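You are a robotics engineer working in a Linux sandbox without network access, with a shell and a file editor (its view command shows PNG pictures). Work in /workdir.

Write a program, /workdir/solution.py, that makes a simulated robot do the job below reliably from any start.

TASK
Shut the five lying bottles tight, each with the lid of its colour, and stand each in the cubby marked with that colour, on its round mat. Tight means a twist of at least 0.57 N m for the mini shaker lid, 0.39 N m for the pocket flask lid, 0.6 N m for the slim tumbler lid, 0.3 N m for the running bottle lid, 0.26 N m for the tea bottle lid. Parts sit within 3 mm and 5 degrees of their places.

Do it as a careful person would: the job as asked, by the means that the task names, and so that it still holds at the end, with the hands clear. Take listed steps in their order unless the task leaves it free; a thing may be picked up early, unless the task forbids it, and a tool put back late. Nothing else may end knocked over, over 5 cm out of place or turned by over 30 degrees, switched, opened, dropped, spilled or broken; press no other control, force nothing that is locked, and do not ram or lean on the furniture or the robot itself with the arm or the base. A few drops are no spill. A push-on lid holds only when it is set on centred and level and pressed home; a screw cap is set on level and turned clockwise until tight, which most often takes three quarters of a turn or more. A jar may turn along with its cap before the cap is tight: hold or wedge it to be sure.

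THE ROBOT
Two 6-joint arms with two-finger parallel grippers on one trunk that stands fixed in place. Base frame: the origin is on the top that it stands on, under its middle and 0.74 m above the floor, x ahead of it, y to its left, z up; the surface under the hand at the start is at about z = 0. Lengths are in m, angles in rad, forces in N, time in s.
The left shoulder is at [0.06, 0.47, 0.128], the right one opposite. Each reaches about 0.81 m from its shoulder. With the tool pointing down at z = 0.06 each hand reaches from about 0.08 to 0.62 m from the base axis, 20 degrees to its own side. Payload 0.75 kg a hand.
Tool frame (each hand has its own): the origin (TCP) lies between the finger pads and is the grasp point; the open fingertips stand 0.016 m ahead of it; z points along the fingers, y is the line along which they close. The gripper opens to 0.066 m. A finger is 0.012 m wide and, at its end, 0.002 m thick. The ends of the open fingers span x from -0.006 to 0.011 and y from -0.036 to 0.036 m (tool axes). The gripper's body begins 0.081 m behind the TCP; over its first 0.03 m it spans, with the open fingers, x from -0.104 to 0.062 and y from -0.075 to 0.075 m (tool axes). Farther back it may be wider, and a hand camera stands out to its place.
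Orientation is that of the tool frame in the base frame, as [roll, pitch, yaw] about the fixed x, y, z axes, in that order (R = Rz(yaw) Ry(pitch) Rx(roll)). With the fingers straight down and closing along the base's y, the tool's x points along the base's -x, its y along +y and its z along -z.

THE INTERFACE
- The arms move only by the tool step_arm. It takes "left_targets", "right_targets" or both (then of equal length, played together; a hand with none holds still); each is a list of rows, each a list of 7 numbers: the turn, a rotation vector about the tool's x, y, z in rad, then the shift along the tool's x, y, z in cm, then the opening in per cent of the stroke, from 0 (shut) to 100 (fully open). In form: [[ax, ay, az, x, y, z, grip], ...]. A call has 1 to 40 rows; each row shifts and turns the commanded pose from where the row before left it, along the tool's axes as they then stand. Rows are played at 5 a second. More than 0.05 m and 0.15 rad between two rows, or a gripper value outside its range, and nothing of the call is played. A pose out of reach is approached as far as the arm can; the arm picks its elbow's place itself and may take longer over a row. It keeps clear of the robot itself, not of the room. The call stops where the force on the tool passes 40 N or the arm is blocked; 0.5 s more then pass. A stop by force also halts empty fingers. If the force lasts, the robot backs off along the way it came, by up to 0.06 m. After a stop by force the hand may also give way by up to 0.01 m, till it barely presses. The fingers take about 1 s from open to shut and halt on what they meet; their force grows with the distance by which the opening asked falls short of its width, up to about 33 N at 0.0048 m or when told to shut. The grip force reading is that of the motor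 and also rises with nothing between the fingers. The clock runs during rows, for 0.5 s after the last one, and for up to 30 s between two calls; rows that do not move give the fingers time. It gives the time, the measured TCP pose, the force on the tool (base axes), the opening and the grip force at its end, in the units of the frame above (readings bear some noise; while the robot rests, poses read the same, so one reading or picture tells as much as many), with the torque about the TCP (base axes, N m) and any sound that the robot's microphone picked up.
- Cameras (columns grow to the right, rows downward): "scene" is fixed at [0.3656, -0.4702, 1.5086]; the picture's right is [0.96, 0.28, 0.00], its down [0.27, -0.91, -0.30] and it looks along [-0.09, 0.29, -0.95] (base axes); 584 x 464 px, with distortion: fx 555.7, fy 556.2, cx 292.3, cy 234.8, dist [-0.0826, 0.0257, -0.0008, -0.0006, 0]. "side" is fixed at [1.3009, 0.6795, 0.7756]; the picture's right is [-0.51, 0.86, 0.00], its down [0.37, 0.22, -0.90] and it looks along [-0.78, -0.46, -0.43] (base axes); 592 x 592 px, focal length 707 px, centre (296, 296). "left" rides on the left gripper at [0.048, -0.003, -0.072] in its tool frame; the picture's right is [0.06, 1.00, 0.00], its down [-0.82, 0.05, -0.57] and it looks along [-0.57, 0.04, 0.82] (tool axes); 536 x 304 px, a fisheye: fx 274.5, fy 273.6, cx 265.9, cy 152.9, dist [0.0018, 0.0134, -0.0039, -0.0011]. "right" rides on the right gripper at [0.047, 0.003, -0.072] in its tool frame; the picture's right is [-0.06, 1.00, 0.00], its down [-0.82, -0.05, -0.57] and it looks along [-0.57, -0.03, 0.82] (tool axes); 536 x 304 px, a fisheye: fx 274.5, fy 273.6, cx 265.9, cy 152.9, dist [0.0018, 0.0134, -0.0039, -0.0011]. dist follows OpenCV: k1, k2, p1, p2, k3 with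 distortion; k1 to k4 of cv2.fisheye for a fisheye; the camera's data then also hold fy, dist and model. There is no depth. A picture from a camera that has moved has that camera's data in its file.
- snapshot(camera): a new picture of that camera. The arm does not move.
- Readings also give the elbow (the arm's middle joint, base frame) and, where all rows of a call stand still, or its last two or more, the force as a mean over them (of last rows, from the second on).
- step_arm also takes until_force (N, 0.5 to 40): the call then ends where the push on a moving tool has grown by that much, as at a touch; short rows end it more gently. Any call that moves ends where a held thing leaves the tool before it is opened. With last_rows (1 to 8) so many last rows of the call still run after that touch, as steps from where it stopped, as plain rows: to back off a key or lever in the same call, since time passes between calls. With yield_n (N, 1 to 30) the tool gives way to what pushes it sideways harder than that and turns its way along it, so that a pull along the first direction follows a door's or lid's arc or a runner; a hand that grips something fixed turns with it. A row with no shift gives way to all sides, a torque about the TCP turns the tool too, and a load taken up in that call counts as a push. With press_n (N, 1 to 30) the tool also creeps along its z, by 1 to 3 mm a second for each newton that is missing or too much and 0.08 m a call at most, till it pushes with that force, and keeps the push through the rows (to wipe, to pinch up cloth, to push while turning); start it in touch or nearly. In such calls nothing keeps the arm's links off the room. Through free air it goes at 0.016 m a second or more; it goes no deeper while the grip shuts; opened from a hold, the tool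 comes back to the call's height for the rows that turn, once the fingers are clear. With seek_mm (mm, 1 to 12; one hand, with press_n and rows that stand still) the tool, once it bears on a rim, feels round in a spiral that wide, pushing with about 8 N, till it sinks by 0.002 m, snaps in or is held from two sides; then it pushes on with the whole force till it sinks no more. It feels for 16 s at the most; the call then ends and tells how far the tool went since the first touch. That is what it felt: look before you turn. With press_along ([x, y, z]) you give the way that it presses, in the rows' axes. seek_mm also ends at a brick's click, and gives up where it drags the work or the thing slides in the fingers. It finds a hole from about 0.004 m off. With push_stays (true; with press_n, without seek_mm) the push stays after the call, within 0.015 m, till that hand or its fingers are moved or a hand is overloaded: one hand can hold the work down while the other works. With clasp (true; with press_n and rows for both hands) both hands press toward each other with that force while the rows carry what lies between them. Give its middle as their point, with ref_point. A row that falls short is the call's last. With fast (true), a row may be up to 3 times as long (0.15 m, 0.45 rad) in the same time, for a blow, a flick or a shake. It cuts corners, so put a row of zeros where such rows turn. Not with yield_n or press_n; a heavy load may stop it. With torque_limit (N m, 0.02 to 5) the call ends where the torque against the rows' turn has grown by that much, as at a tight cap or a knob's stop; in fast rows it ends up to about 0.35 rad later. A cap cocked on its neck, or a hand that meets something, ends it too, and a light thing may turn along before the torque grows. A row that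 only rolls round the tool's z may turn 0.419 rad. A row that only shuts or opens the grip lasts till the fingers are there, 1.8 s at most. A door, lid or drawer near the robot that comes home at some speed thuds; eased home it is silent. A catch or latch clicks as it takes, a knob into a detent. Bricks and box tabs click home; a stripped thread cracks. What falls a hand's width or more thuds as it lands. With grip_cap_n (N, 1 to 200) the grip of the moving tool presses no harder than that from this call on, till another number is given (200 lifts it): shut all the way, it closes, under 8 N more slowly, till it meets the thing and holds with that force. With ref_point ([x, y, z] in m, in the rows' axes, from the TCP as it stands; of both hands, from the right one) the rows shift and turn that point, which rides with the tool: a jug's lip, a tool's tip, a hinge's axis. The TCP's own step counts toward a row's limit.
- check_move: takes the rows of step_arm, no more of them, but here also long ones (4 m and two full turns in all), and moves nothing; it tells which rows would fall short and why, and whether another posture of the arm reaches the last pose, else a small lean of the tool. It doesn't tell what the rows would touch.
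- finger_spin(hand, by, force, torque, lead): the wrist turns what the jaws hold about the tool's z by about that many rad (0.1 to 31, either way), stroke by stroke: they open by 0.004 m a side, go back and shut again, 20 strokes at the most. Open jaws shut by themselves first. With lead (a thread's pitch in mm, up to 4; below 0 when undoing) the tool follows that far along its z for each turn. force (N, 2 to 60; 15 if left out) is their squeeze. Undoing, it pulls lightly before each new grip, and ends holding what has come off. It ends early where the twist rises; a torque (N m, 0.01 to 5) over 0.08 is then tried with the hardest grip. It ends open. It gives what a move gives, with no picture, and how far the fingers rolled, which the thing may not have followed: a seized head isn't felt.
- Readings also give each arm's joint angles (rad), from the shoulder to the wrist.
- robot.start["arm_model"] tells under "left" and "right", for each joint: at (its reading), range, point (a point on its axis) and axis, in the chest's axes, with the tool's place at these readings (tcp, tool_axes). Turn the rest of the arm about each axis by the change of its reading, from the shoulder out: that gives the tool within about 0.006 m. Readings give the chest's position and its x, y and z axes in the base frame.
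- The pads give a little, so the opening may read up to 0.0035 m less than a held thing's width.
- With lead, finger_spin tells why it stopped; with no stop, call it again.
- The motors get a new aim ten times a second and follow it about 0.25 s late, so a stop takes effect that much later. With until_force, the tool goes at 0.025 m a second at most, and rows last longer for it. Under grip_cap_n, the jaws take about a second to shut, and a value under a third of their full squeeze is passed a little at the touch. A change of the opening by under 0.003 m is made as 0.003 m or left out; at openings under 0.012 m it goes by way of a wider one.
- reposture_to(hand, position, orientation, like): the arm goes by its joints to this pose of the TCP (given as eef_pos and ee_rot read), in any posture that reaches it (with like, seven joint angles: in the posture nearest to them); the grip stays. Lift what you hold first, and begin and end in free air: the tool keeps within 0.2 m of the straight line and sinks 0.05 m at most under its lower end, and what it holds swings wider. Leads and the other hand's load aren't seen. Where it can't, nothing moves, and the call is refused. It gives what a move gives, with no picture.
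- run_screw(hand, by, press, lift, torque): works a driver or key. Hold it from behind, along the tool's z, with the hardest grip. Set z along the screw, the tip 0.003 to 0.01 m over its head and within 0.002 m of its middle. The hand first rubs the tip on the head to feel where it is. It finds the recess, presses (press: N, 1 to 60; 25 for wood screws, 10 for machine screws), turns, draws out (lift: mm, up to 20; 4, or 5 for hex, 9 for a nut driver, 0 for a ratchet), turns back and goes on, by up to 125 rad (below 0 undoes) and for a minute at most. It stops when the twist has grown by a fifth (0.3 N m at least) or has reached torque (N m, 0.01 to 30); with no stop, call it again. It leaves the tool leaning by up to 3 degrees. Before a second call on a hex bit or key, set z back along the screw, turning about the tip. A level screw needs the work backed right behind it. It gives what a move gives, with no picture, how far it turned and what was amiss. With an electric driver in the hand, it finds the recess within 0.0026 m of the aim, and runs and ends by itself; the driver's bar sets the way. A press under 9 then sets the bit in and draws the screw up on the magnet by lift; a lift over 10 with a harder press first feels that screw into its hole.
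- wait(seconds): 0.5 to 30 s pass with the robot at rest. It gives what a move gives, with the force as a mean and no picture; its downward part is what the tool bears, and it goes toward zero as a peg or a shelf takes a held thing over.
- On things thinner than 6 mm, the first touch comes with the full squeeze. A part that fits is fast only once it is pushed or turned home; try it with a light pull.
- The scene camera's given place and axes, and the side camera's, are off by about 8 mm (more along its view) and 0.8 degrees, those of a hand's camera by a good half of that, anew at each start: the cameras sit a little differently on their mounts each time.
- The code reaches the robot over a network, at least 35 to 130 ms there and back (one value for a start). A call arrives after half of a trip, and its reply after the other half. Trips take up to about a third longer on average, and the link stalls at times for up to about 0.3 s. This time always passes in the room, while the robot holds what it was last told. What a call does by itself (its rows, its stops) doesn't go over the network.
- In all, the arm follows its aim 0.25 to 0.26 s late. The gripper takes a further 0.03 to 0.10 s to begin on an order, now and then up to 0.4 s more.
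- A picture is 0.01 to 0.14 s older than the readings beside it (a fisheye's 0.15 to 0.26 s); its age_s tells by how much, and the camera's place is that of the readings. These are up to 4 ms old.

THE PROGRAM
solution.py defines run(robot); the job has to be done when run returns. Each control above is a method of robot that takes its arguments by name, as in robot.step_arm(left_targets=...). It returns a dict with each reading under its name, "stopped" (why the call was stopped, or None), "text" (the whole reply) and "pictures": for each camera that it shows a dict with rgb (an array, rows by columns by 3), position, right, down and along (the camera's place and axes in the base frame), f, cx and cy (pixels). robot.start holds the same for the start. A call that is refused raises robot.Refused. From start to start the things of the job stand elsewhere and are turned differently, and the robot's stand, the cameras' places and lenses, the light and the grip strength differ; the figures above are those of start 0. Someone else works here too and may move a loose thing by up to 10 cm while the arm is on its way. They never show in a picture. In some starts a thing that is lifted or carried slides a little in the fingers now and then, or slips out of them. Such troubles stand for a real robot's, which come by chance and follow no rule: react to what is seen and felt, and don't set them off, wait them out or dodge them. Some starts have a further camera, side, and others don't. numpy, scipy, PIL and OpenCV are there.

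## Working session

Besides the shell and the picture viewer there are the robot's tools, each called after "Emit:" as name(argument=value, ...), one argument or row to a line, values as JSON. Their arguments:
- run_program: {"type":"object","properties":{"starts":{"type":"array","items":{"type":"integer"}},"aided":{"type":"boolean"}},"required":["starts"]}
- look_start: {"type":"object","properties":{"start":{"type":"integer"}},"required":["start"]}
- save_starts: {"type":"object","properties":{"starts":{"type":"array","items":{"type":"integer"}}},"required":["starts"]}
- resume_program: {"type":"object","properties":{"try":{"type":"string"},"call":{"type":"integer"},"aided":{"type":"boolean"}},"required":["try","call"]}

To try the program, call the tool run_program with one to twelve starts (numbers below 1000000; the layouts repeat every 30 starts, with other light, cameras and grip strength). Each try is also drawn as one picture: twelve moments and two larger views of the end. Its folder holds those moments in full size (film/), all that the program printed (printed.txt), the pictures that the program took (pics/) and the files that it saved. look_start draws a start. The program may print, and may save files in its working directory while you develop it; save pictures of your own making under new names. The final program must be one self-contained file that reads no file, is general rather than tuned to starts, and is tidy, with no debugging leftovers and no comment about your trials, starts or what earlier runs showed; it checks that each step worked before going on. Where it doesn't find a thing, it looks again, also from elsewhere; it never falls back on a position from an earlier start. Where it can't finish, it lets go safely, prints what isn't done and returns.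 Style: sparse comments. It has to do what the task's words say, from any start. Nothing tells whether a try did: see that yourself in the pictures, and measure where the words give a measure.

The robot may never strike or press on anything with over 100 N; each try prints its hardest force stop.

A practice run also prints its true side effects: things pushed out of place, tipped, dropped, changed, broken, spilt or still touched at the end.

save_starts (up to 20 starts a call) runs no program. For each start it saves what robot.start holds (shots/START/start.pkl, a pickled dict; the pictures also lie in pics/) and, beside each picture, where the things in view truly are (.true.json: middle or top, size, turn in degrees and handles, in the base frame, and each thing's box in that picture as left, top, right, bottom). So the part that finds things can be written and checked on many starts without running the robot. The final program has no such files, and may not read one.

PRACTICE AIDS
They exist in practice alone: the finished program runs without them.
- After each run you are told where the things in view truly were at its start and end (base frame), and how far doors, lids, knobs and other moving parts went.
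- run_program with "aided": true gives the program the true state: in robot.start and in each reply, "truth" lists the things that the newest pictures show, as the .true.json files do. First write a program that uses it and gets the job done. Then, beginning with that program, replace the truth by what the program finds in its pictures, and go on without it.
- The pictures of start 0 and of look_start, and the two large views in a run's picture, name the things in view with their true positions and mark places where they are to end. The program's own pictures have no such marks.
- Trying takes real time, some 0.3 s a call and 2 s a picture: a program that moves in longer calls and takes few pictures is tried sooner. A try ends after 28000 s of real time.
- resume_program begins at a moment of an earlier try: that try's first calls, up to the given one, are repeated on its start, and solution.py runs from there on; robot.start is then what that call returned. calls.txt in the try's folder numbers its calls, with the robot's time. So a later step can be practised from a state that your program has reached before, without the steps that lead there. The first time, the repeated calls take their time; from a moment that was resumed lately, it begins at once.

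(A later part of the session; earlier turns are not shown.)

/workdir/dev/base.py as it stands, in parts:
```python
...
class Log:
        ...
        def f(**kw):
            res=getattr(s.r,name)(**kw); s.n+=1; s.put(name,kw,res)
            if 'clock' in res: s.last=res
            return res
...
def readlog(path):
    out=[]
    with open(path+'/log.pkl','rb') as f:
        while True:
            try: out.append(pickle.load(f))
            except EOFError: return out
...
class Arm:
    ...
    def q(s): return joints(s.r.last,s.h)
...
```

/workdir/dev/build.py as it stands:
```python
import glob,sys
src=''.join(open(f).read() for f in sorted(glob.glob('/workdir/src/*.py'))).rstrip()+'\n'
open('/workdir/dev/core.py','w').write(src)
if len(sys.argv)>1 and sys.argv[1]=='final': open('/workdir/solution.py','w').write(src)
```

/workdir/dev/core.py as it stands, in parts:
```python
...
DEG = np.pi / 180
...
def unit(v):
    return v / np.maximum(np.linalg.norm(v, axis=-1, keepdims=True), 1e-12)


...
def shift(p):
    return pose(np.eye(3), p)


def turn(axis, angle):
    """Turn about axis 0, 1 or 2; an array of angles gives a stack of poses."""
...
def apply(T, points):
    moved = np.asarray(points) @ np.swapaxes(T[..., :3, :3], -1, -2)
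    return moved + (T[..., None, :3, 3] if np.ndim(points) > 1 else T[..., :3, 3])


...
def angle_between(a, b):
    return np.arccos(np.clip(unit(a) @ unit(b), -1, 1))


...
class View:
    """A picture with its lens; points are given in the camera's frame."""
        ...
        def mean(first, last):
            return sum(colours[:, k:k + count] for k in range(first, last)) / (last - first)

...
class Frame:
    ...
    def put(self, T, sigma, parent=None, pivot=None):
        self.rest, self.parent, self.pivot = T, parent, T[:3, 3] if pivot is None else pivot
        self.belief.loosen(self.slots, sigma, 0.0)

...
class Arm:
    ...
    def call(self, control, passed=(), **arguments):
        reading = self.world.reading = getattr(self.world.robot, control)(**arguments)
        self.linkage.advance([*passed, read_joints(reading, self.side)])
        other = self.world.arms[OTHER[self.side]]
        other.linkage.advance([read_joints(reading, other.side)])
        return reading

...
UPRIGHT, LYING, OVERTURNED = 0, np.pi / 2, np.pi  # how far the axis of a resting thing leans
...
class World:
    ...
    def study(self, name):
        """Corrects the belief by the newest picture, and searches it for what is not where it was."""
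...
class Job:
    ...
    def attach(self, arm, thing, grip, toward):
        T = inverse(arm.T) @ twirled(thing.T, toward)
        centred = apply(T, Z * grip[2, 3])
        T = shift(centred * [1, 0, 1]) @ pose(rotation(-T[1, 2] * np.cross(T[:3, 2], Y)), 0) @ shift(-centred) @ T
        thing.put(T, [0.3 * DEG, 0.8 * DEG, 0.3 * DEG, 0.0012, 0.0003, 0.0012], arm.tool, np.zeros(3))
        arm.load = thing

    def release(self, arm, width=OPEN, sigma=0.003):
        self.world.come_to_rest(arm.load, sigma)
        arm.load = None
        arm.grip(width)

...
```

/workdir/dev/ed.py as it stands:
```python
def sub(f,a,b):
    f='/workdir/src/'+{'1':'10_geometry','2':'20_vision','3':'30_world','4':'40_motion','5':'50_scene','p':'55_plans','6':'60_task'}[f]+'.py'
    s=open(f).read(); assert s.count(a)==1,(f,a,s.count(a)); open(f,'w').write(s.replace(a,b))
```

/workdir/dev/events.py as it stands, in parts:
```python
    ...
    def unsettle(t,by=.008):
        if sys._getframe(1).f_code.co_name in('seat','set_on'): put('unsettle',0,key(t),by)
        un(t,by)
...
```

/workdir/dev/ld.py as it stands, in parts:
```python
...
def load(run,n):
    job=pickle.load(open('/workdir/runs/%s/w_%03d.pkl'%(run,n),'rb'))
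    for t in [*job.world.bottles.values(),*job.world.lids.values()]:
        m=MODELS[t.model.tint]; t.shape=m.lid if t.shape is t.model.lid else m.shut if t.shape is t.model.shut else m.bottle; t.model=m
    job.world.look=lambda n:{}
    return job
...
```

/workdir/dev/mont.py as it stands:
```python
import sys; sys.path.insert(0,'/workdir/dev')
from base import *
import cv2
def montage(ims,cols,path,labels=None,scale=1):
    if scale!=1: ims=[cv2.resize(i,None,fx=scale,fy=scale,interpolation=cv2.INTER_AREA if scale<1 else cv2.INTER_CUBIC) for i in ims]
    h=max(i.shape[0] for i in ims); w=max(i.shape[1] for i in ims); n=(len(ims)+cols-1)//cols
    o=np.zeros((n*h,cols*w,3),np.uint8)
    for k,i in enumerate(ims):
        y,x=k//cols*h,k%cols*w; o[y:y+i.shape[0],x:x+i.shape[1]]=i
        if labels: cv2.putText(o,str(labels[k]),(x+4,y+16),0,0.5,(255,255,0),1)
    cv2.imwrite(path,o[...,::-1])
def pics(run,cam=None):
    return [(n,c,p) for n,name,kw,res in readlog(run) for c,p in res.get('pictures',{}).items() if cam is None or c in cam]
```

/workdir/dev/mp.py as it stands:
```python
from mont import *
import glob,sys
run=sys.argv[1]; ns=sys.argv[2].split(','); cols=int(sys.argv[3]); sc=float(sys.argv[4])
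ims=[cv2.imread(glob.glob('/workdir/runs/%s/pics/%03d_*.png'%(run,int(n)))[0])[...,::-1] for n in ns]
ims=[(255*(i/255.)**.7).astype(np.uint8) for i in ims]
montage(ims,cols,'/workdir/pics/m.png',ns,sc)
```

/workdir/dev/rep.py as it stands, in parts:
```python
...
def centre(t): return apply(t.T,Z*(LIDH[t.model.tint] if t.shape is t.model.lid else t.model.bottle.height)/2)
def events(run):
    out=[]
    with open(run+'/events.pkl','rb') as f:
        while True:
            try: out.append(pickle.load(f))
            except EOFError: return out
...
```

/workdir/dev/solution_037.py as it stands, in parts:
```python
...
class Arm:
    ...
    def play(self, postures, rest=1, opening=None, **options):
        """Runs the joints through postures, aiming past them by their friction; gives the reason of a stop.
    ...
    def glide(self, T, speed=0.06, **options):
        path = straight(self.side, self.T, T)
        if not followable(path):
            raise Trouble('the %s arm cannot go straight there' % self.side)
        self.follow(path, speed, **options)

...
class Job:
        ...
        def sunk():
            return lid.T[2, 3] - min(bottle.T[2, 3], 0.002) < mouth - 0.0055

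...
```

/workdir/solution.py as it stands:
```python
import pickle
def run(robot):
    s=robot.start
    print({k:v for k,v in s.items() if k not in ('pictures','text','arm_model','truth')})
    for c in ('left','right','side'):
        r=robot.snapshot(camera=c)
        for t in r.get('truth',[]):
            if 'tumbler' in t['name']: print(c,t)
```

Emit:
resume_program(
  try="037_start70020",
  call=508,
  aided=true,
)

```text
start 70020: the program ran to its end; ended at 974 s after 3 calls; force stops 0; side effects: bottle cup is still touched; bottle cup/cap is still touched; picture: runs/039_start70020/film.png
truly, at the start (base frame, m): mini shaker middle [0.358, -0.395, 0.028], turned 95.0 degrees; pocket flask middle [0.397, 0.337, 0.024], turned 95.0 degrees; slim tumbler middle [0.408, -0.161, 0.027], turned 103.0 degrees; running bottle middle [0.332, 0.479, 0.027], turned 101.0 degrees; tea bottle middle [0.372, -0.262, 0.026], turned 93.0 degrees; mini shaker lid middle [0.35, 0.063, 0.015], turned 98.0 degrees; pocket flask lid middle [0.422, -0.07, 0.016], turned 97.0 degrees; slim tumbler lid middle [0.328, 0.161, 0.014], turned 100.0 degrees; running bottle lid middle [0.451, 0.048, 0.018], turned 98.0 degrees; tea bottle lid middle [0.384, 0.258, 0.014], turned 94.0 degrees
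truly, at the end (base frame, m): mini shaker middle [0.214, 0.179, 0.085], turned 126.0 degrees; pocket flask middle [0.214, -0.206, 0.091], turned 56.0 degrees; slim tumbler middle [0.361, 0.042, 0.068], turned -160.0 degrees; running bottle middle [0.332, 0.479, 0.027], turned 101.0 degrees; tea bottle middle [0.214, 0.05, 0.087], turned 137.0 degrees; mini shaker lid middle [0.214, 0.179, 0.156], turned -5.0 degrees; pocket flask lid middle [0.214, -0.206, 0.17], turned -130.0 degrees; slim tumbler lid middle [0.361, 0.042, 0.146], turned 120.0 degrees; running bottle lid middle [0.451, 0.048, 0.018], turned 98.0 degrees; tea bottle lid middle [0.214, 0.05, 0.16], turned -132.0 degrees
{'stopped': None, 'clock': 973.1, 'left_eef_pos': [0.3594, 0.0365, 0.1526], 'left_ee_rot': [-3.129, 0.133, -2.78], 'left_contact_force': [5.1, -8.2, 3.4], 'left_ft_torque': [0.07, 0.12, -0.12], 'left_width': 0.0542, 'left_gripper_force': 30.4, 'left_joint angles': [1.014, 0.602, 0.0, 0.937, -0.126, 1.564, 1.374], 'left_elbow': [0.1761, 0.2839, 0.3411], 'right_eef_pos': [0.3697, 0.044, 0.0854], 'right_ee_rot': [3.079, 1.419, -1.32], 'right_contact_force': [-1.0, -1.0, -1.1], 'right_ft_torque': [0.04, -0.06, -0.06], 'right_width': 0.051, 'right_gripper_force': 29.4, 'right_joint angles': [0.723, 0.789, 0.0, 1.429, 1.696, 1.155, -2.206], 'right_elbow': [0.2508, -0.3022, 0.2969], "left joints allow a turn about the tool's z of": [4.363, -1.571], 'chest position': [-0.0001, 0.0002, 0.1279], 'chest axes': [[1.0, 0.0, 0.0], [0.0, 1.0, 0.0], [0.0, 0.0, 1.0]]}
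left {'name': 'slim tumbler', 'centre': [0.361, 0.042, 0.068], 'size': [0.055, 0.054, 0.135], 'yaw': -160.0, 'tilt': 0, 'foot_top_z': [0.0, 0.135]}
left {'name': 'slim tumbler lid', 'centre': [0.361, 0.042, 0.146], 'size': [0.056, 0.055, 0.027], 'yaw': 120.0, 'tilt': 5, 'foot_top_z': [0.13, 0.162]}
right {'name': 'slim tumbler', 'centre': [0.361, 0.042, 0.068], 'size': [0.055, 0.054, 0.135], 'yaw': -160.0, 'tilt': 0, 'foot_top_z': [0.0, 0.135]}
right {'name': 'slim tumbler lid', 'centre': [0.361, 0.042, 0.146], 'size': [0.056, 0.055, 0.027], 'yaw': 120.0, 'tilt': 5, 'foot_top_z': [0.13, 0.162]}
side {'name': 'slim tumbler', 'centre': [0.361, 0.042, 0.068], 'size': [0.055, 0.054, 0.135], 'yaw': -160.0, 'tilt': 0, 'foot_top_z': [0.0, 0.135]}
side {'name': 'slim tumbler lid', 'centre': [0.361, 0.042, 0.146], 'size': [0.056, 0.055, 0.027], 'yaw': 120.0, 'tilt': 5, 'foot_top_z': [0.13, 0.162]}
```

```bash
cd /workdir; cp dev/solution_037.py solution.py; ls runs/039_start70020/pics; cd dev; python3 - <<'EOF'
from mont import *
import glob
fs=['/workdir/runs/037_start70020/pics/548_left.png','/workdir/runs/037_start70020/pics/554_left.png']+sorted(glob.glob('/workdir/runs/039_start70020/pics/*.png'))[-3:]
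ims=[(255*(cv2.imread(f)[...,::-1]/255.)**.7).astype(np.uint8) for f in fs]
ims[-1]=ims[-1][150:454,30:566]
montage(ims,2,'/workdir/pics/m.png',[f.split('/')[-1] for f in fs],1.3)
EOF
```

```text
561_left.json
561_left.png
562_right.json
562_right.png
563_side.json
563_side.png
```

View /workdir/pics/m.png

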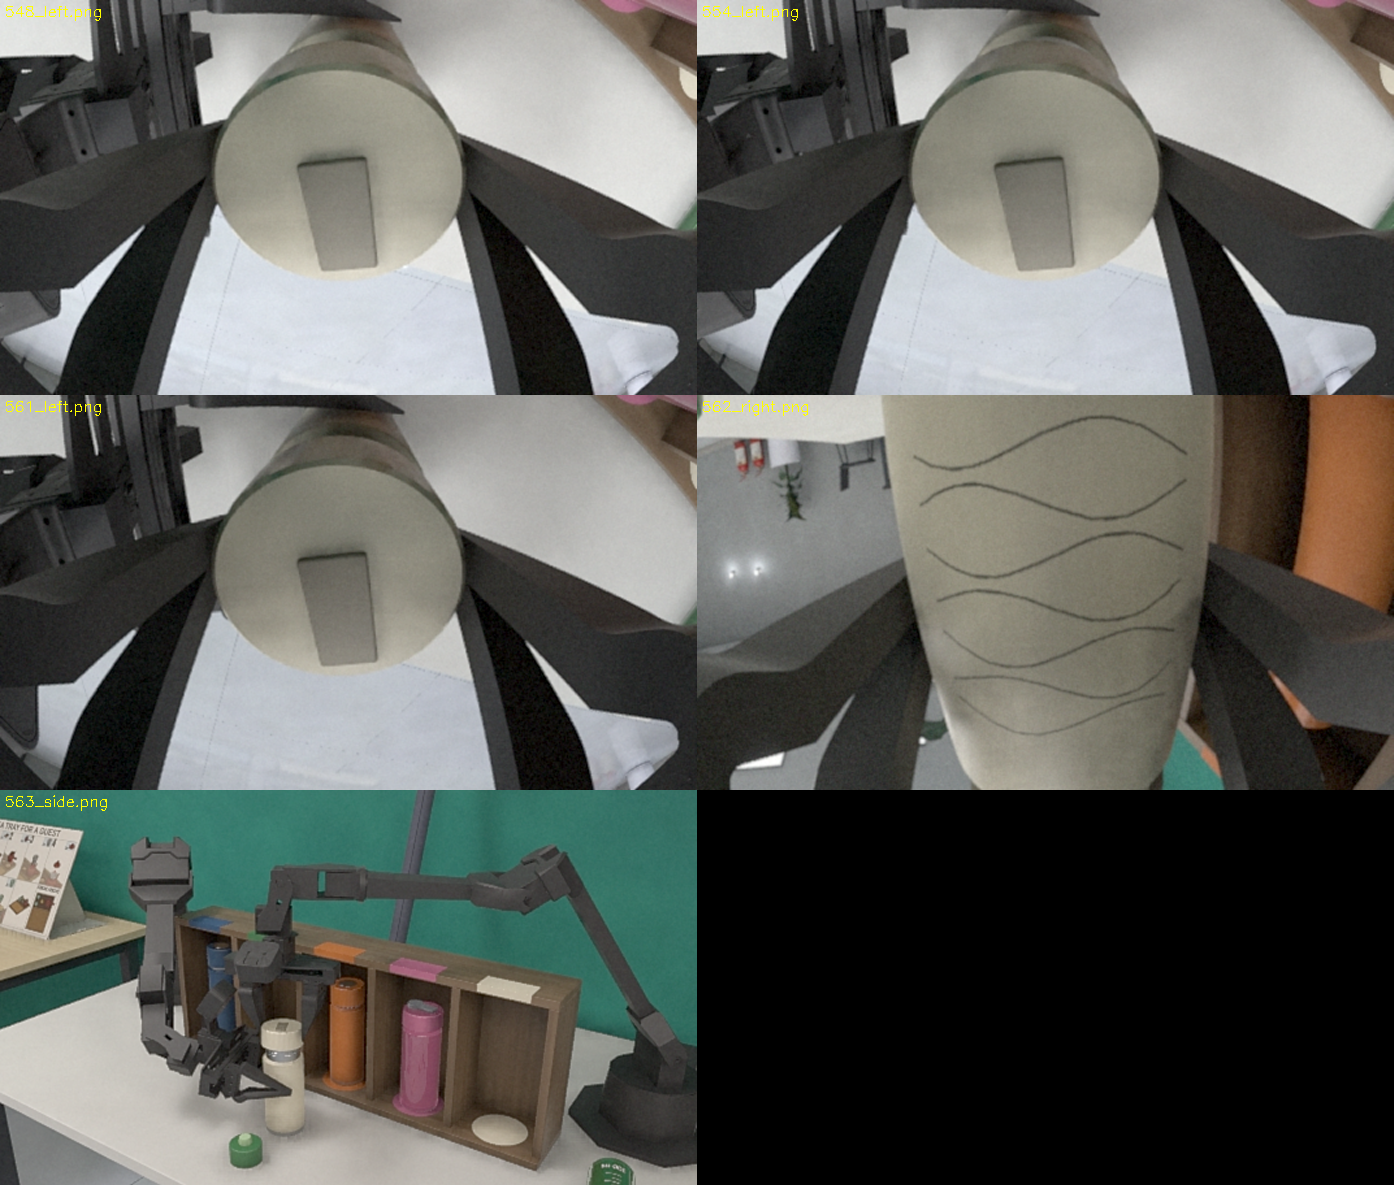

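```bash
cd /workdir/dev; python3 - <<'EOF'
from base import *
import json
np.set_printoptions(precision=3,suppress=True,linewidth=200)
for n,k,kw,r in readlog('/workdir/runs/038_start70020'):
    if 458<=n<=469 and k=='step_arm': print(n,r['left_eef_pos'],r['left_ee_rot'],r['left_contact_force'])
    if 459<=n<=466 and k=='snapshot': p=r['pictures']['left']; print('  cam',n,p['position'],p['along'],p['down'], [ (t['centre'],t['tilt']) for t in r['truth'] if 'tumbler' in t['name']])
for f in ('037_start70020/pics/508_left','037_start70020/pics/515_left','037_start70020/pics/546_left','037_start70020/pics/548_left','037_start70020/pics/554_left','039_start70020/pics/561_left'):
    p=json.load(open('/workdir/runs/%s.json'%f)); print(f[-8:],p['position'],p['along'],p['down'])
EOF
grep -n "slip" ../runs/03[5-8]_*/debug.txt | grep "L " | cut -c1-120
```

```text
458 [0.3513, 0.0772, 0.17] [3.14, 0.08, -2.78] [-5.9, 11.4, -4.7]
  cam 459 [0.302 0.056 0.237] [ 0.584  0.259 -0.77 ] [0.702 0.315 0.638] [([0.362, 0.043, 0.068], 0), ([0.35, 0.081, 0.163], 1)]
460 [0.3619, 0.0402, 0.1655] [-3.13, 0.091, -2.77] [-7.8, 13.6, -5.5]
  cam 461 [0.312 0.019 0.233] [ 0.593  0.257 -0.763] [0.689 0.329 0.646] [([0.362, 0.043, 0.068], 0), ([0.361, 0.045, 0.159], 2)]
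462 [0.3615, 0.037, 0.1647] [-3.127, 0.112, -2.775] [0.1, 0.5, 2.3]
463 [0.3612, 0.037, 0.1643] [-3.127, 0.11, -2.773] [5.7, -9.7, 1.5]
464 [0.3608, 0.0375, 0.1626] [-3.131, 0.11, -2.775] [7.2, -10.9, 1.4]
465 [0.3605, 0.0382, 0.1652] [-3.13, 0.11, -2.773] [9.7, -15.0, 2.2]
  cam 466 [0.309 0.017 0.231] [ 0.608  0.26  -0.75 ] [0.679 0.321 0.661] [([0.362, 0.044, 0.068], 0), ([0.36, 0.043, 0.158], 3)]
467 [0.3604, 0.0387, 0.1526] [-3.121, 0.112, -2.779] [6.7, -10.0, 1.7]
468 [0.3606, 0.0397, 0.1521] [-3.124, 0.115, -2.778] [6.3, -10.6, 1.7]
469 [0.3592, 0.041, 0.146] [3.14, 0.061, -2.773] [-9.7, 12.1, -3.5]
508_left [0.2762, 0.1558, 0.0889] [0.6051, 0.0412, -0.795] [0.7945, 0.0319, 0.6064]
515_left [0.2765, 0.157, 0.1126] [0.6072, 0.0425, -0.7933] [0.7931, 0.0276, 0.6085]
546_left [0.2951, 0.0543, 0.2383] [0.5969, 0.2574, -0.7598] [0.6931, 0.3115, 0.65]
548_left [0.3063, 0.0143, 0.2303] [0.6121, 0.2597, -0.7469] [0.6748, 0.3209, 0.6646]
554_left [0.3066, 0.0143, 0.2286] [0.6256, 0.2559, -0.737] [0.666, 0.3168, 0.6753]
561_left [0.3069, 0.015, 0.2176] [0.6243, 0.2626, -0.7358] [0.667, 0.3112, 0.6769]
../runs/035_start61028/debug.txt:413:433   slip piL [1.7 2.9]
../runs/036_start60029/debug.txt:549:572   slip piL [0.4 3.5]
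../runs/036_start62019/debug.txt:78:83   slip orL [4.3 1.9]
../runs/038_start70013/debug.txt:178:189   slip grL [5.8 0.2]
../runs/038_start70022/debug.txt:60:67   slip orL [3.3 0.5]
../runs/038_start70022/debug.txt:400:442   slip piL [3.7 8.5]
```

```bash
cd /workdir/dev; cat > so2.py <<'EOF'
from base import *
import glob,sys,collections
from multiprocessing import Pool
H={'mini shaker':.145,'pocket flask':.1583,'slim tumbler':.1355,'running bottle':.158,'tea bottle':.1501}
def one(d):
    L={n:(k,kw,r) for n,k,kw,r in readlog(d)}; out=[]
    lines=[l.split() for l in open(d+'/debug.txt') if l[0].isdigit()]
    for i,p in enumerate(lines):
        if p[1:3]==['>','set_on']:
            e=next((q for q in lines[i+1:] if q[1:3]==['>','screw'] or q[1]=='Setback:'),None)
            if not e or e[1]!='>': continue
            a,b,side=int(p[0]),int(e[0]),p[3]
            name=next(n for n,t in zip(H,('pi','bl','cr','gr','or')) if t==p[4])
            snaps=[n for n in range(a,b+1) if L[n][0]=='snapshot']
            tilts=[]
            for n in snaps:
                T={t['name']:t for t in L[n][2].get('truth',[])}
                if name+' lid' in T: tilts.append(T[name+' lid']['tilt'])
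            if name+' lid' not in T or name not in T: continue
            lid=T[name+' lid']; z0=L[n-1][2][side+'_eef_pos'][2]; z1=L[b][2][side+'_eef_pos'][2]
            foot=lid['centre'][2]-lid['size'][2]/2
            out.append((p[4],d[-14:],tilts,round(1000*(H[name]-(foot+z1-z0)),1),np.round(1000*(np.array(lid['centre'][:2])-T[name]['centre'][:2])),b-n,any('seek_mm' in L[m][1] for m in range(a,b+1))))
    return out
R=sum(Pool(2).map(one,sorted(sum((glob.glob('/workdir/runs/'+p) for p in sys.argv[1].split(',')),[])),1),[])
for c in ('pi','bl','cr','gr','or'):
    r=[x for x in R if x[0]==c]
    print(c,len(r),'last tilt',sorted(collections.Counter(x[2][-1] for x in r).items()),'first tilt',sorted(collections.Counter(x[2][0] for x in r).items()))
    print('   depth',np.sort([x[3] for x in r]).tolist(),'seeks',sum(x[6] for x in r))
    print('   off',np.sort([np.hypot(*x[4]).round(1) for x in r])[-8:], [(x[1],x[2],x[3]) for x in r if x[2][-1]>=4])
EOF
OMP_NUM_THREADS=1 timeout 560 python3 so2.py '034_*,035_*,036_*,038_*'
```

```text
multiprocessing.pool.RemoteTraceback: 
"""
Traceback (most recent call last):
  File "/workdir/dev/so2.py", line 20, in one
    lid=T[name+' lid']; z0=L[n-1][2][side+'_eef_pos'][2]; z1=L[b][2][side+'_eef_pos'][2]
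                           ~~~~~~~~~^^^^^^^^^^^^^^^^^
KeyError: 'right_eef_pos'
"""

The above exception was the direct cause of the following exception:

Traceback (most recent call last):
  File "/workdir/dev/so2.py", line 24, in <module>
    R=sum(Pool(2).map(one,sorted(sum((glob.glob('/workdir/runs/'+p) for p in sys.argv[1].split(',')),[])),1),[])
          ~~~~~~~~~~~^^^^^^^^^^^^^^^^^^^^^^^^^^^^^^^^^^^^^^^^^^^^^^^^^^^^^^^^^^^^^^^^^^^^^^^^^^^^^^^^^^^^^^^
KeyError: 'right_eef_pos'
```

```bash
cd /workdir/dev; sed -i "s/z0=L\[n-1\]\[2\]/z0=L[max(m for m in range(a,n) if L[m][0]=='step_arm')][2]/" so2.py; OMP_NUM_THREADS=1 timeout 560 python3 so2.py '034_*,035_*,036_*,038_*'
```

```text
pi 39 last tilt [(0, 10), (1, 28), (2, 1)] first tilt [(0, 10), (1, 28), (2, 1)]
   depth [2.8, 3.2, 4.0, 4.3, 5.1, 5.4, 5.5, 5.7, 5.9, 6.0, 6.0, 6.1, 6.2, 6.3, 6.6, 6.6, 6.9, 6.9, 6.9, 7.0, 7.1, 7.1, 7.2, 7.3, 7.5, 7.5, 7.6, 7.6, 7.7, 7.8, 7.9, 9.0, 9.1, 9.4, 9.5, 10.1, 10.2, 10.5, 10.8] seeks 5
   off [2.  2.  2.2 2.2 2.2 2.2 2.2 3. ] []
bl 39 last tilt [(0, 2), (1, 34), (2, 3)] first tilt [(0, 9), (1, 27), (2, 3)]
   depth [4.9, 5.0, 6.7, 7.0, 7.5, 7.5, 7.5, 7.6, 7.6, 7.7, 7.7, 7.7, 7.8, 7.8, 8.0, 8.0, 8.1, 8.1, 8.4, 8.7, 8.8, 9.0, 9.1, 9.2, 9.3, 9.3, 9.4, 9.5, 9.6, 9.7, 9.8, 10.0, 10.0, 10.1, 10.2, 10.2, 10.3, 10.4, 10.9] seeks 3
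   off [1.4 1.4 1.4 1.4 2.  2.  2.  2.2] []
cr 39 last tilt [(0, 6), (1, 18), (2, 11), (3, 4)] first tilt [(0, 8), (1, 26), (2, 4), (3, 1)]
   depth [2.5, 2.9, 3.6, 3.6, 3.7, 3.9, 4.4, 4.7, 4.7, 5.1, 5.2, 5.2, 5.6, 5.6, 5.8, 5.9, 6.1, 6.2, 6.4, 6.4, 6.5, 6.7, 6.7, 6.7, 6.7, 7.1, 7.2, 7.9, 8.0, 8.3, 8.9, 9.1, 9.9, 9.9, 10.1, 10.2, 10.8, 11.0, 11.8] seeks 8
   off [2.  2.2 2.2 2.2 2.2 2.2 2.2 2.2] []
gr 39 last tilt [(0, 5), (1, 26), (2, 6), (3, 1), (8, 1)] first tilt [(0, 14), (1, 22), (2, 2), (3, 1)]
   depth [3.5, 4.5, 4.5, 4.7, 4.8, 5.1, 5.2, 5.2, 5.3, 5.4, 5.4, 5.7, 5.7, 5.7, 5.8, 6.7, 6.8, 6.8, 6.8, 7.0, 7.2, 7.4, 7.6, 7.8, 7.9, 7.9, 8.5, 9.0, 9.0, 9.1, 9.2, 9.8, 9.9, 9.9, 10.0, 10.2, 10.5, 10.8, 11.2] seeks 9
   off [2.2 2.2 2.2 3.  3.6 3.6 4.1 4.1] [('034_start60018', [1, 7, 8], 7.4)]
or 39 last tilt [(1, 24), (2, 15)] first tilt [(0, 2), (1, 33), (2, 3), (4, 1)]
   depth [3.8, 4.1, 4.3, 4.8, 4.8, 5.2, 5.2, 5.3, 5.6, 5.7, 5.8, 5.9, 6.2, 6.2, 6.4, 7.0, 7.1, 7.4, 7.5, 7.5, 7.5, 7.6, 7.7, 7.9, 8.0, 8.3, 8.6, 9.0, 9.1, 9.2, 9.2, 9.3, 9.3, 9.4, 9.5, 9.8, 9.8, 10.9, 11.5] seeks 4
   off [2.  2.  2.2 2.2 2.2 2.2 2.2 3. ] []
```

```bash
cd /workdir/dev; cat ld.py; echo ----; cat rep.py; echo ----; cat v2.py | head -50; awk '$1>=436 && $1<=446' ../runs/038_start70022/debug.txt | cut -c1-170
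```

```text
import sys,pickle,time
import core
from core import *
np.set_printoptions(precision=2,suppress=True,linewidth=200)
import __main__
__main__.Refused=type("Refused",(Exception,),{})
def load(run,n):
    job=pickle.load(open('/workdir/runs/%s/w_%03d.pkl'%(run,n),'rb'))
    for t in [*job.world.bottles.values(),*job.world.lids.values()]:
        m=MODELS[t.model.tint]; t.shape=m.lid if t.shape is t.model.lid else m.shut if t.shape is t.model.shut else m.bottle; t.model=m
    job.world.look=lambda n:{}
    return job
def show(w):
    print('rack',w.rack.T[:3,3]*1000,bearing(w.rack.T[:3,0])/DEG)
    for t in w.wanted: print(t.name,t.found,(t.middle*1000).round(),'lean %.0f'%(t.lean/DEG),'yaw %.0f'%(bearing(t.T[:3,2])/DEG),'cap'*t.capped,'tight'*t.tight,'shelved'*bool(t.shelved),t.moves,t.setbacks)
def why(space,T):
    q=solve_joints(space.side,T)[None]
    c,r=arm_spheres(space.side,q,space.width); c=c[0]
    d=space.rack[1].distance(apply(space.rack[0],c))-r
    out=[]
    for nm,m in (('up',COVER_LINK==1),('fore',(COVER_LINK>1)&(COVER_LINK<5)),('hand',(COVER_LINK==5)&(COVER_SLIDE==0)),('fing',COVER_SLIDE!=0)):
        out.append('%s %.1f'%(nm,d[m].min()*1000))
    return ' '.join(out)+' q3 %.2f q5 %.2f'%(q[0,2],q[0,4])
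----
"""open-loop replay of a run's events with the present vision code"""
import core,pickle,sys,collections,time
from core import *
from base import readlog
np.set_printoptions(precision=1,suppress=True,linewidth=200)
LIDH={'pink':.029,'blue':.0325,'cream':.027,'green':.0347,'orange':.0285}
def short(t): return t.shape.tint[:2]+('L' if t.shape is t.model.lid else 'S' if t.shape is t.model.shut else '') if hasattr(t,'model') else 'rack'
def centre(t): return apply(t.T,Z*(LIDH[t.model.tint] if t.shape is t.model.lid else t.model.bottle.height)/2)
def events(run):
    out=[]
    with open(run+'/events.pkl','rb') as f:
        while True:
            try: out.append(pickle.load(f))
            except EOFError: return out
def replay(name,last=9999,out=None,hook=None,dbg=True):
    run='/workdir/runs/'+name; L={n:res for n,k,kw,res in readlog(run)}
    class R: start=L[0]; Refused=KeyError
    job=Job(R()); w=job.world; Arm.grip=lambda s,width:None; truth={t['name']:t for t in L[0].get('truth',[])}; rec=[]; lids=dict(w.lids)
    for e in events(run):
        if e[0]=='flags':
            for k,(shut,shelved) in e[1].items():
                b=w.bottles[k]; b.shelved=shelved
                if shut and b.shape is not b.model.shut:
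                    b.shape=b.model.shut; l=w.lids[k]; l.found=False
                    for a in w.arms.values():
                        if a.load is l: a.load=None
            continue
        kind,n=e[:2]
        if n>last: break
        if kind=='call':
            class Rb:
                def go(s): return L[n]
            w.robot=Rb(); w.arms[e[2]].call('go',e[3])
        elif kind=='snap':
            w.views[e[2]]=View(L[n]['pictures'][e[2]],w.views[e[2]].white); truth={t['name']:t for t in L[n].get('truth',[])}
        elif kind=='find_rack': w.find_rack(e[2])
        elif kind=='attach':
            t=(lids if e[3][1] else w.bottles)[e[3][0]]; t.found=True; job.attach(w.arms[e[2]],t,e[4],e[5])
        elif kind=='release':
            if w.arms[e[2]].load: job.release(w.arms[e[2]],sigma=.003 if name<'019' else e[3])
        elif kind=='centre': w.centre(w.arms[e[2]].tool if e[2] in SIDE else lids[e[2][0]],w.bottles[e[3][0]],*e[4:])
        elif kind=='unsettle': (lids if e[2][1] else w.bottles)[e[2][0]].unsettle(e[3])
        elif kind=='study':
            if hook: hook(n,e[2],w,truth)
            S=w.study(e[2]); p=w.rack.T[:2,3]; gauge=np.r_[p-[min((.1635,.2135),key=lambda v:abs(v-p[0])),min((0,.05),key=lambda v:abs(v-p[1]))],0]; o=[]
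            for t,x in S.items():
                if x.support+x.against<8: continue
                tr=truth.get(getattr(t,'name',0)); s=''
                if tr and t.found:
                    d=(apply(inverse(w.rack.T),centre(t))+np.r_[p,0]-gauge-tr['centre'])*1000; tilt=angle_between(t.T[:3,2],Z)/DEG-tr['tilt']
                    s='(%.0f,%.0f,%.0f'%tuple(d)+('|%.0f)'%tilt if abs(tilt)>1.2 else ')'); rec.append((name,n,e[2],short(t),bool(t.parent),x.support,x.against,x.count,*d,tilt,tr['centre'][0]-(p-gauge[:2])[0]<.02 and abs(tr['centre'][1])<.36,tr['tilt'],t.shelved))
                o.append('%s%s:%d/%d%s'%(short(t),'*'*bool(t.parent),x.support,x.against,s))
            if out: print(n,'look',e[2],*o,*['MISS '+short(t) for t in w.wanted if not t.found],file=out,flush=True)
            if S and dbg: np.save(run+'/dbg_%03d.npy'%n,np.vstack([np.c_[x.pixels,np.where(x.sure<.3,0,1+(np.abs(x.miss)>2.4*x.noise))] for x in S.values()]))
    return job,rec
def summary(rec):
    G=collections.defaultdict(list)
    for r in rec:
        if r[2] in SIDE and r[7]>40 and not r[14] and not (r[0]=='018_start4' and r[3]=='blS'): G[(r[3],'hand' if r[4] else 'cubby' if r[12] else 'lying' if r[13]>45 else 'table')].append(r[5:12])
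    for k in sorted(G,key=lambda k:(k[1],k[0])):
        a=np.array(G[k],float); r=np.hypot(a[:,3],a[:,4])
        print('%-4s%-6s n%3d sup %.2f ag %.2f worst ag/sup %.2f  xy med %.1f p90 %.1f max %.1f  z %.1f+-%.1f tilt rms %.1f max %.1f'%(*k,len(a),(a[:,0]/a[:,2]).mean(),(a[:,1]/a[:,2]).mean(),(a[:,1]/(a[:,0]+5)).max(),np.median(r),np.percentile(r,90),r.max(),np.median(a[:,5]),a[:,5].std(),np.sqrt((a[:,6]**2).mean()),np.abs(a[:,6]).max()))
def one(name): return replay(name,out=open('/workdir/runs/%s/rep.txt'%name,'w'))[1]
if __name__=='__main__':
    from multiprocessing import Pool
    t0=time.time(); rec=sum(Pool(2).map(one,sys.argv[1].split(','),1),[]); pickle.dump(rec,open('/tmp/rec.pkl','wb')); summary(rec); print('t',time.time()-t0)
----
from rep import *
import copy
def one(run):
    out=[]
    def hook(n,name,w,truth):
        if name not in SIDE: return
        t=w.arms[name].load
        if not t or w.borne(t): return
        def go(change):
            saved=w.belief.copy(); st=[(x,dict(vars(x))) for x in [*w.bottles.values(),*w.lids.values()]]
            t.rest=change@t.rest; S=w.study(name).get(t); L=t.local
            w.belief.restore(saved)
            for x,d in st: vars(x).update(d)
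            return L,S
        L0,S0=go(np.eye(4)); down=unit(-t.parent.T[2,:3]*[1,0,1]); sense=np.sign(np.cross(apply(t.local,t.shape.middle),down)[1]); res=[]
        for ch in [shift(-s*down) for s in (.004,.008,.013,.019)]+[turn(1,-sense*a*DEG) for a in (6,14)]:
            L,S=go(ch); foot=np.linalg.norm((L-L0)[:3,3])*1000; res.append(foot)
        out.append((short(t),'lying' if t.lean==LYING else 'up',res,run,n))
    replay(run,9999,None,hook,False); return out
if __name__=='__main__':
    from multiprocessing import Pool
    out=sum(Pool(2).map(one,sys.argv[1].split(','),1),[]); pickle.dump(out,open('/tmp/v2.pkl','wb')); G=collections.defaultdict(list)
    for a,b,res,*_ in out: G[a[2:],b,a[:2]].append(res)
    for k in sorted(G): a=np.array(G[k]); print(k,len(a),'med',np.median(a,0),'max',a.max(0))
436   glide l [ 0.2 -1.   0.9 -0.3 -0.2  0. ] q3 1.11
437   glide l [-0.3  0.   0.6 -0.   0.   0.1] q3 1.11
439   glide l [-2.3  0.9 -3.7  0.1  0.4 -0.3] q3 1.09
440 look left d0.1 piL*:71/5(5,1,-1) grL:11/0(5,1,0) 
440 > put_aside left
440 > stand left
442   slip piL [3.7 8.5]
442 look left d0.3 gr:11/0(2,-3,-1) piL*:71/5(1,0,7|9d) 
443   glide l [-5.7  0.6 -2.8 -0.1  0.2  0.1] q3 2.27
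444   glide l [ 0.2 -0.9  0.6 -0.1  0.2 -0. ] q3 2.24
444 > lower left
445   glide l [ 3.2 -0.   2.3  0.2 -0.6  0.1] q3 2.25
446   glide l [ 0.4 -0.2 -0.   0.1 -0.1  0.2] q3 2.27
```

```bash
cd /workdir/dev; cat events.py | head -40; cat > so3.py <<'EOF'
"""replays lid pick .. set_on with the present estimator; prints believed against true lid pose at the last look"""
from rep import *
from ld import load
import glob,os
VAR=os.environ.get('VAR','')
def one(args):
    name,tints=args; run='/workdir/runs/'+name; L={n:res for n,k,kw,res in readlog(run)}; E=events(run); out=[]
    lines=[l.split() for l in open(run+'/debug.txt') if l[0].isdigit()]; Arm.grip=lambda s,width:None
    for i,p in enumerate(lines):
        if p[1:3]!=['STEP','shut'] or p[3] not in tints: continue
        e=next((q for q in lines[i+1:] if q[1:3]==['>','screw'] or q[1]=='Setback:'),None)
        if not e or e[1]!='>': continue
        a,b=int(p[0]),int(e[0]); job=load(name,a-1); w=job.world; lids=w.lids; bottle=next(x for t,x in w.bottles.items() if t[:2]==p[3]); lid=lids[bottle.model.tint]
        k0=next(k for k,e in enumerate(E) if e[0]=='snap' and e[1]==a); rec=[]
        for e in E[k0:]:
            if e[0]=='flags': continue
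            kind,n=e[:2]
            if n>=b: break
            if kind=='call':
                class Rb:
                    def go(s): return L[n]
                w.robot=Rb(); w.arms[e[2]].call('go',e[3])
            elif kind=='snap': w.views[e[2]]=View(L[n]['pictures'][e[2]],w.views[e[2]].white); truth={t['name']:t for t in L[n].get('truth',[])}
            elif kind=='attach':
                t=(lids if e[3][1] else w.bottles)[e[3][0]]; t.found=True; job.attach(w.arms[e[2]],t,e[4],e[5])
            elif kind=='release':
                if w.arms[e[2]].load: job.release(w.arms[e[2]],sigma=e[3])
            elif kind=='unsettle': (lids if e[2][1] else w.bottles)[e[2][0]].unsettle(e[3])
            elif kind=='study':
                S=w.study(e[2])
                if lid.parent and lid in S and lid.name in truth and bottle.name in truth and bottle.lean==UPRIGHT and lid.T[2,3]>.1:
                    d=(centre(lid)-apply(bottle.T,Z*bottle.shape.height/2)-np.subtract(truth[lid.name]['centre'],truth[bottle.name]['centre']))*1000
                    rec.append((*d,angle_between(lid.T[:3,2],Z)/DEG,truth[lid.name]['tilt'],S[lid].support,S[lid].against))
        if rec: out.append((p[3],name,rec[-1]))
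    return out
if __name__=='__main__':
    from multiprocessing import Pool
    runs=sorted(os.path.basename(d) for p in sys.argv[1].split(',') for d in glob.glob('/workdir/runs/'+p))
    R=sum(Pool(2).map(one,[(r,sys.argv[2].split(',')) for r in runs],1),[])
    for c in sys.argv[2].split(','):
        a=np.array([x[2] for x in R if x[0]==c]); dt=a[:,3]-a[:,4]
        print(c,len(a),'xy rms %.2f max %.1f | z %.2f+-%.2f min %.1f | tilt err rms %.2f worst %.1f | sup %.0f ag %.1f'%(np.sqrt((a[:,:2]**2).sum(1).mean()),np.hypot(a[:,0],a[:,1]).max(),a[:,2].mean(),a[:,2].std(),a[:,2].min(),np.sqrt((dt**2).mean()),np.abs(dt).max(),a[:,5].mean(),a[:,6].mean()))
        print('   believed/true',' '.join('%.1f/%d'%(r[3],r[4]) for r in a if r[4]>=2))
EOF
time OMP_NUM_THREADS=1 timeout 570 python3 so3.py '036_*,038_*,034_start60018' cr,gr
```

```text
"""records what changes the belief, so that it can be replayed with other vision code"""
import core,pickle,sys
from core import *
EV=[]; ST={}
def key(t): return (t.model.tint,t.shape is t.model.lid)
def flags(w):
    f={k:(b.shape is b.model.shut,b.shelved) for k,b in w.bottles.items()}
    if f!=ST.get('f'): ST['f']=f; put('flags',f)
def put(*e):
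    EV.append(e)
    if 'file' in ST: pickle.dump(e,ST['file']); ST['file'].flush()
def hook(cls,name,rec):
    f=getattr(cls,name)
    def g(s,*a,**k):
        w=getattr(s,'world',s); flags(w); e=rec(s,*a,**k); out=f(s,*a,**k); put(e[0],w.robot.n,*e[1:]); return out
    g.__name__=name; setattr(cls,name,g)
def install(path):
    ST['file']=open(path,'wb')
    hook(Arm,'call',lambda s,control,passed=(),**k:('call',s.side,list(passed)))
    hook(World,'snapshot',lambda s,name:('snap',name))
    hook(World,'study',lambda s,name:('study',name))
    hook(World,'find_rack',lambda s,name:('find_rack',name))
    hook(Job,'attach',lambda s,arm,t,grip,toward:('attach',arm.side,key(t),grip,toward))
    hook(Job,'release',lambda s,arm,width=OPEN,sigma=.003:('release',arm.side,sigma))
    hook(World,'centre',lambda s,frame,t,h,axes:('centre',key(frame) if isinstance(frame,Thing) else frame.parent.side,key(t),h,axes))
    un=Thing.unsettle
    def unsettle(t,by=.008):
        if sys._getframe(1).f_code.co_name in('seat','set_on'): put('unsettle',0,key(t),by)
        un(t,by)
    Thing.unsettle=unsettle
if __name__=='__main__':
    import sys
    from base import readlog
    run='/workdir/runs/'+sys.argv[1]; L=readlog(run)
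    class End(BaseException): pass
    class Fake:
        class Refused(Exception): pass
        n=0; start=L[0][3]
        def __getattr__(s,name):
            def f(**kw):
cr 16 xy rms 1.13 max 1.9 | z -2.18+-0.74 min -3.7 | tilt err rms 1.38 worst 2.8 | sup 53 ag 3.1
   believed/true 0.2/3 0.4/2 0.6/2 0.2/3 0.4/3
gr 16 xy rms 1.04 max 2.0 | z -1.88+-0.88 min -3.0 | tilt err rms 1.71 worst 6.5 | sup 45 ag 1.5
   believed/true 1.5/8 1.4/2 1.2/2 1.1/2
real	2m46.730s
user	5m13.272s
sys	0m1.456s
```

```bash
cd /workdir/dev; cat > /tmp/e.py <<'EOF'
import sys; sys.path.insert(0,'/workdir/dev')
from ed import sub
sub('5','''        """Poses in the hand to which it may have slid or swung."""
        T, down = self.local, unit(-self.parent.T[2, :3] * [1, 0, 1])
        slides = [shift(slide * down) @ T for slide in np.arange(0, 0.045, 0.007)]
        return slides + [turn(1, swing) @ T for swing in (-0.45, -0.28, -0.12, 0.12, 0.28, 0.45)]

    def slip_to(self, T, askew):
        self.put(T, [askew, max(askew, 2.5 * DEG), askew, 0.003, 0.0003, 0.003], self.parent, np.zeros(3))
''','''        """Poses in the hand to which it may have slid or swung; a lid is too light to swing."""
        T, down = self.local, unit(-self.parent.T[2, :3] * [1, 0, 1])
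        slides = [shift(slide * down) @ T for slide in np.arange(0, 0.045, 0.007)]
        return slides + [turn(1, swing) @ T for swing in (-0.45, -0.28, -0.12, 0.12, 0.28, 0.45) if not self.is_lid]

    def slip_to(self, T, askew):
        swing = askew if self.is_lid else max(askew, 2.5 * DEG)
        self.put(T, [askew, swing, askew, 0.003, 0.0003, 0.003], self.parent, np.zeros(3))
''')
sub('6','''        thing.put(T, [0.3 * DEG, 0.8 * DEG, 0.3 * DEG, 0.0012, 0.0003, 0.0012], arm.tool, np.zeros(3))
''','''        swing = (0.2 if thing.is_lid else 0.8) * DEG
        thing.put(T, [0.3 * DEG, swing, 0.3 * DEG, 0.0012, 0.0003, 0.0012], arm.tool, np.zeros(3))
''')
EOF
python3 /tmp/e.py; python3 build.py; time OMP_NUM_THREADS=1 timeout 570 python3 so3.py '036_*,038_*,034_start60018' cr,gr
```

```text
cr 16 xy rms 1.02 max 1.8 | z -2.27+-0.77 min -3.8 | tilt err rms 0.48 worst 1.3 | sup 51 ag 3.3
   believed/true 2.1/3 1.8/2 2.0/2 2.6/3 2.7/3
gr 16 xy rms 0.93 max 1.8 | z -1.84+-0.86 min -3.0 | tilt err rms 0.43 worst 0.7 | sup 44 ag 1.7
   believed/true 7.8/8 2.3/2 1.4/2 1.5/2
real	2m10.969s
user	4m1.618s
sys	0m1.722s
```

```bash
cd /workdir/dev; time OMP_NUM_THREADS=1 timeout 570 python3 so3.py '036_*,038_*' pi,bl,or; cat > so4.py <<'EOF'
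from base import *
import glob,sys
for d in sorted(sum((glob.glob('/workdir/runs/'+p) for p in sys.argv[1].split(',')),[])):
    L={n:(k,kw,r) for n,k,kw,r in readlog(d)}
    for n,(k,kw,r) in L.items():
        if 'seek_mm' in kw:
            s='left' if 'left_targets' in kw else 'right'
            P=[np.array(L[m][2][s+'_eef_pos'])*1000 for m in (n-2,n-1,n)]
            print(d[-5:],n,'dz',round(P[1][2]-P[0][2],1),'seek',(P[2]-P[1]).round(1),'t %.1f'%(r['clock']-L[n-1][2]['clock']),r[s+'_contact_force'],[l for l in r['text'].split('\n') if 'seek' in l or 'felt' in l or 'sank' in l][:1])
EOF
python3 so4.py '035_*,036_*' | cut -c1-230
```

```text
pi 15 xy rms 0.80 max 1.3 | z -1.15+-0.98 min -2.3 | tilt err rms 0.40 worst 0.6 | sup 60 ag 2.4
   believed/true 
bl 15 xy rms 0.74 max 1.5 | z 0.00+-0.56 min -1.2 | tilt err rms 0.63 worst 1.3 | sup 88 ag 1.2
   believed/true 1.2/2 0.7/2 0.9/2
or 15 xy rms 1.02 max 1.6 | z -0.92+-0.96 min -3.6 | tilt err rms 0.61 worst 1.1 | sup 102 ag 0.8
   believed/true 1.1/2 0.9/2 1.4/2 1.0/2 1.8/2 0.9/2
60018 189 dz 0.0 seek [-4.3  2.8 -8.8] t 18.1 [10.0, -7.8, 9.9] []
60023 72 dz -1.5 seek [ 2.5 -1.1 -8.4] t 18.0 [-10.8, 14.0, 4.1] []
60023 246 dz -0.2 seek [-4.  -3.8 -9.9] t 18.4 [-5.9, -8.9, 0.9] []
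61021 74 dz 0.2 seek [ 0.3  0.6 -9.4] t 4.3 [10.2, -12.0, 7.1] ['stopped in row 2 (left hand): it sank and bears again, or is held from two sides; the commanded pose is now the measured one']
61022 75 dz 0.2 seek [-0.1  1.7 -9.5] t 4.8 [-6.3, 10.6, -5.0] ['stopped in row 2 (left hand): it sank and bears again, or is held from two sides; the commanded pose is now the measured one']
61023 432 dz -2.0 seek [-3.2 -5.  -7.1] t 17.6 [6.4, 17.3, 8.6] []
61025 71 dz 0.1 seek [ 2.5  0.7 -8.6] t 4.0 [6.6, 12.2, 8.5] ['stopped in row 2 (right hand): it sank and bears again, or is held from two sides; the commanded pose is now the measured one']
61025 311 dz 0.0 seek [ 1.   2.4 -8.3] t 4.2 [-3.7, 5.7, -2.6] ['stopped in row 2 (left hand): it sank and bears again, or is held from two sides; the commanded pose is now the measured one']
61030 444 dz -1.3 seek [ 4.2 -2.  -8.8] t 18.0 [-6.3, 7.1, 9.5] []
61038 193 dz 0.0 seek [-2.9  0.8 -6.5] t 17.7 [11.1, -8.9, 9.5] []
61043 723 dz -0.1 seek [ 2.8 -1.6 -9. ] t 17.8 [-10.2, 13.9, 5.0] []
61044 332 dz 0.8 seek [ 0.2  0.3 -7.5] t 18.2 [14.6, -9.4, 12.0] []
60029 493 dz -0.6 seek [ 1.  -1.2 -8.4] t 3.1 [8.6, 11.7, 7.7] ['stopped in row 2 (right hand): it sank and bears again, or is held from two sides; the commanded pose is now the measured one']
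62010 649 dz -1.7 seek [-4.2 -3.6 -6.5] t 17.7 [-2.8, 1.7, 3.2] []
62014 211 dz 0.1 seek [ -2.4  -2.5 -10.7] t 6.3 [8.7, 14.7, 10.0] ['stopped in row 2 (right hand): it sank and bears again, or is held from two sides; the commanded pose is now the measured one']
62014 342 dz -0.4 seek [ 0.8 -0.2 -8.2] t 2.8 [9.2, -14.6, 7.8] ['stopped in row 2 (left hand): it sank and bears again, or is held from two sides; the commanded pose is now the measured one']
62019 378 dz -0.2 seek [-3.5 -4.5 -9. ] t 18.4 [1.5, 6.0, 12.4] []
62021 488 dz -0.3 seek [ 1.1  0.  -8.6] t 3.9 [7.7, -11.5, 7.2] ['stopped in row 2 (left hand): it sank and bears again, or is held from two sides; the commanded pose is now the measured one']
62025 469 dz 0.1 seek [ -1.    1.4 -10.2] t 5.9 [6.9, -13.5, 8.1] ['stopped in row 2 (left hand): it sank and bears again, or is held from two sides; the commanded pose is now the measured one']
real	3m37.391s
user	6m50.404s
sys	0m2.964s
```

```bash
cd /workdir/dev; cmp ../solution.py solution_037.py; grep -n "swing = " ../src/*.py; cat > /tmp/e.py <<'EOF'
import sys; sys.path.insert(0,'/workdir/dev')
from ed import sub
sub('6','''        """Sets the held lid on the bottle's neck."""''','''        """Sets the held lid on the bottle's neck and presses it down onto the thread."""''')
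sub('6','< mouth - 0.0055','< mouth - 0.0075')
sub('6','''            if not sunk():
                arm.glide(shift(-Z * 0.003) @ arm.T, 0.02)
            if not sunk():
                arm.play([], 2, press_n=6, seek_mm=5)
''','''            arm.play([], 2, press_n=4)
            if not sunk():
                arm.play([], 2, press_n=6, seek_mm=5)
''')
EOF
python3 /tmp/e.py; python3 build.py; for s in 70013 70022; do ls ../runs/037_start$s/pics | grep png | sort -n | sed 's/.png//; s/_left/l/; s/_right/r/; s/_scene/S/' | tr '\n' ' '; echo; done
```

```text
../src/50_scene.py:62:        swing = askew if self.is_lid else max(askew, 2.5 * DEG)
../src/60_task.py:106:        swing = (0.2 if thing.is_lid else 0.8) * DEG
000l 000r 000S 000_side 004S 007l 009l 012l 016r 019r 021r 024S 027l 029l 033l 036l 040r 043r 046r 054r 057r 067r 076l 079l 083l 118r 119S 123l 125l 128l 131l 134l 137l 140l 143l 149l 156l 161l 163l 166l 168S 171r 173r 177r 183r 187l 189l 192l 197l 200l 207l 216r 218r 222r 262l 263S 266r 268r 271r 280r 282r 285r 288r 291r 296r 301r 303r 306r 308S 311l 313l 316l 322l 326r 328r 331r 338r 341r 349r 355l 357l 362l 394r 409r 410S 413l 415l 419l 427l 430l 433l 435l 441l 445l 449l 456l 463l 469l 477l 482l 487l 492l 501l 509l 511S 513l 515l 517l 520r 522r 524r 526S 528l 530l 533l 538l 540l 543l 545l 548l 552l 554l 556l 558S 561r 563r 566r 574r 577l 579l 582l 585l 588l 596l 602r 604r 608r 641l 642S 645r 647r 651r 656r 658r 661r 664r 667r 673r 678r 680r 682r 684S 687l 689l 692l 699l 701l 710l 711S 713l 715l 718l 723l 726r 728r 730r 735r 737r 746r 752l 755l 758l 790r 791S 794l 796l 799l 804l 806l 809l 811l 814l 819l 821l 823l 
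000l 000r 000S 000_side 004S 007l 009l 012l 016r 018r 021r 023S 026l 028l 032l 038l 042r 045r 048r 054r 057r 066r 075l 078l 085l 125r 126S 130l 132l 137l 142l 144l 148l 150l 152l 157l 159l 161l 163S 165l 167l 170l 179l 183r 185r 188r 197r 199r 205r 210l 212l 219l 250r 270r 271S 274l 276l 279l 288l 290l 293l 295l 298l 302l 306l 311l 313l 315l 317S 320r 322r 325r 332r 336l 338l 341l 347l 349l 358l 364r 366r 373r 406l 407S 410r 412r 416r 422r 425r 428r 430r 432r 437r 439r 441r 443S 446l 448l 452l 456l 458l 469l 470S 472l 474l 477l 483l 486r 488r 491r 499r 502r 509r 516l 518l 521l 550r 551S 554l 556l 561l 569l 571l 574l 576l 579l 583l 588l 590l 592l 594S 597r 599r 605r 611r 614r 623r 624S 627r 629r 631r 638r 641l 643l 646l 654l 657l 658l 663l 672l 676r 685r 687S 689l 691l 693l 696r 698r 700r 702S 704r 706r 709r 714r 717l 719l 722l 727l 730l 738l 745r 747r 750r 786l 787S 790r 792r 795r 801r 803r 805r 807r 809r 812r 814r 816r 
```

```bash
cd /workdir/dev; python3 mp.py 037_start70013 427,435,441,449,456,469,482,492,501,509,517,545 4 0.62; cp ../pics/m.png ../pics/m1.png; python3 mp.py 037_start70022 638,641,643,646,654,657,658,663,672,676,685,693 4 0.62
```

```text
(no output)
```

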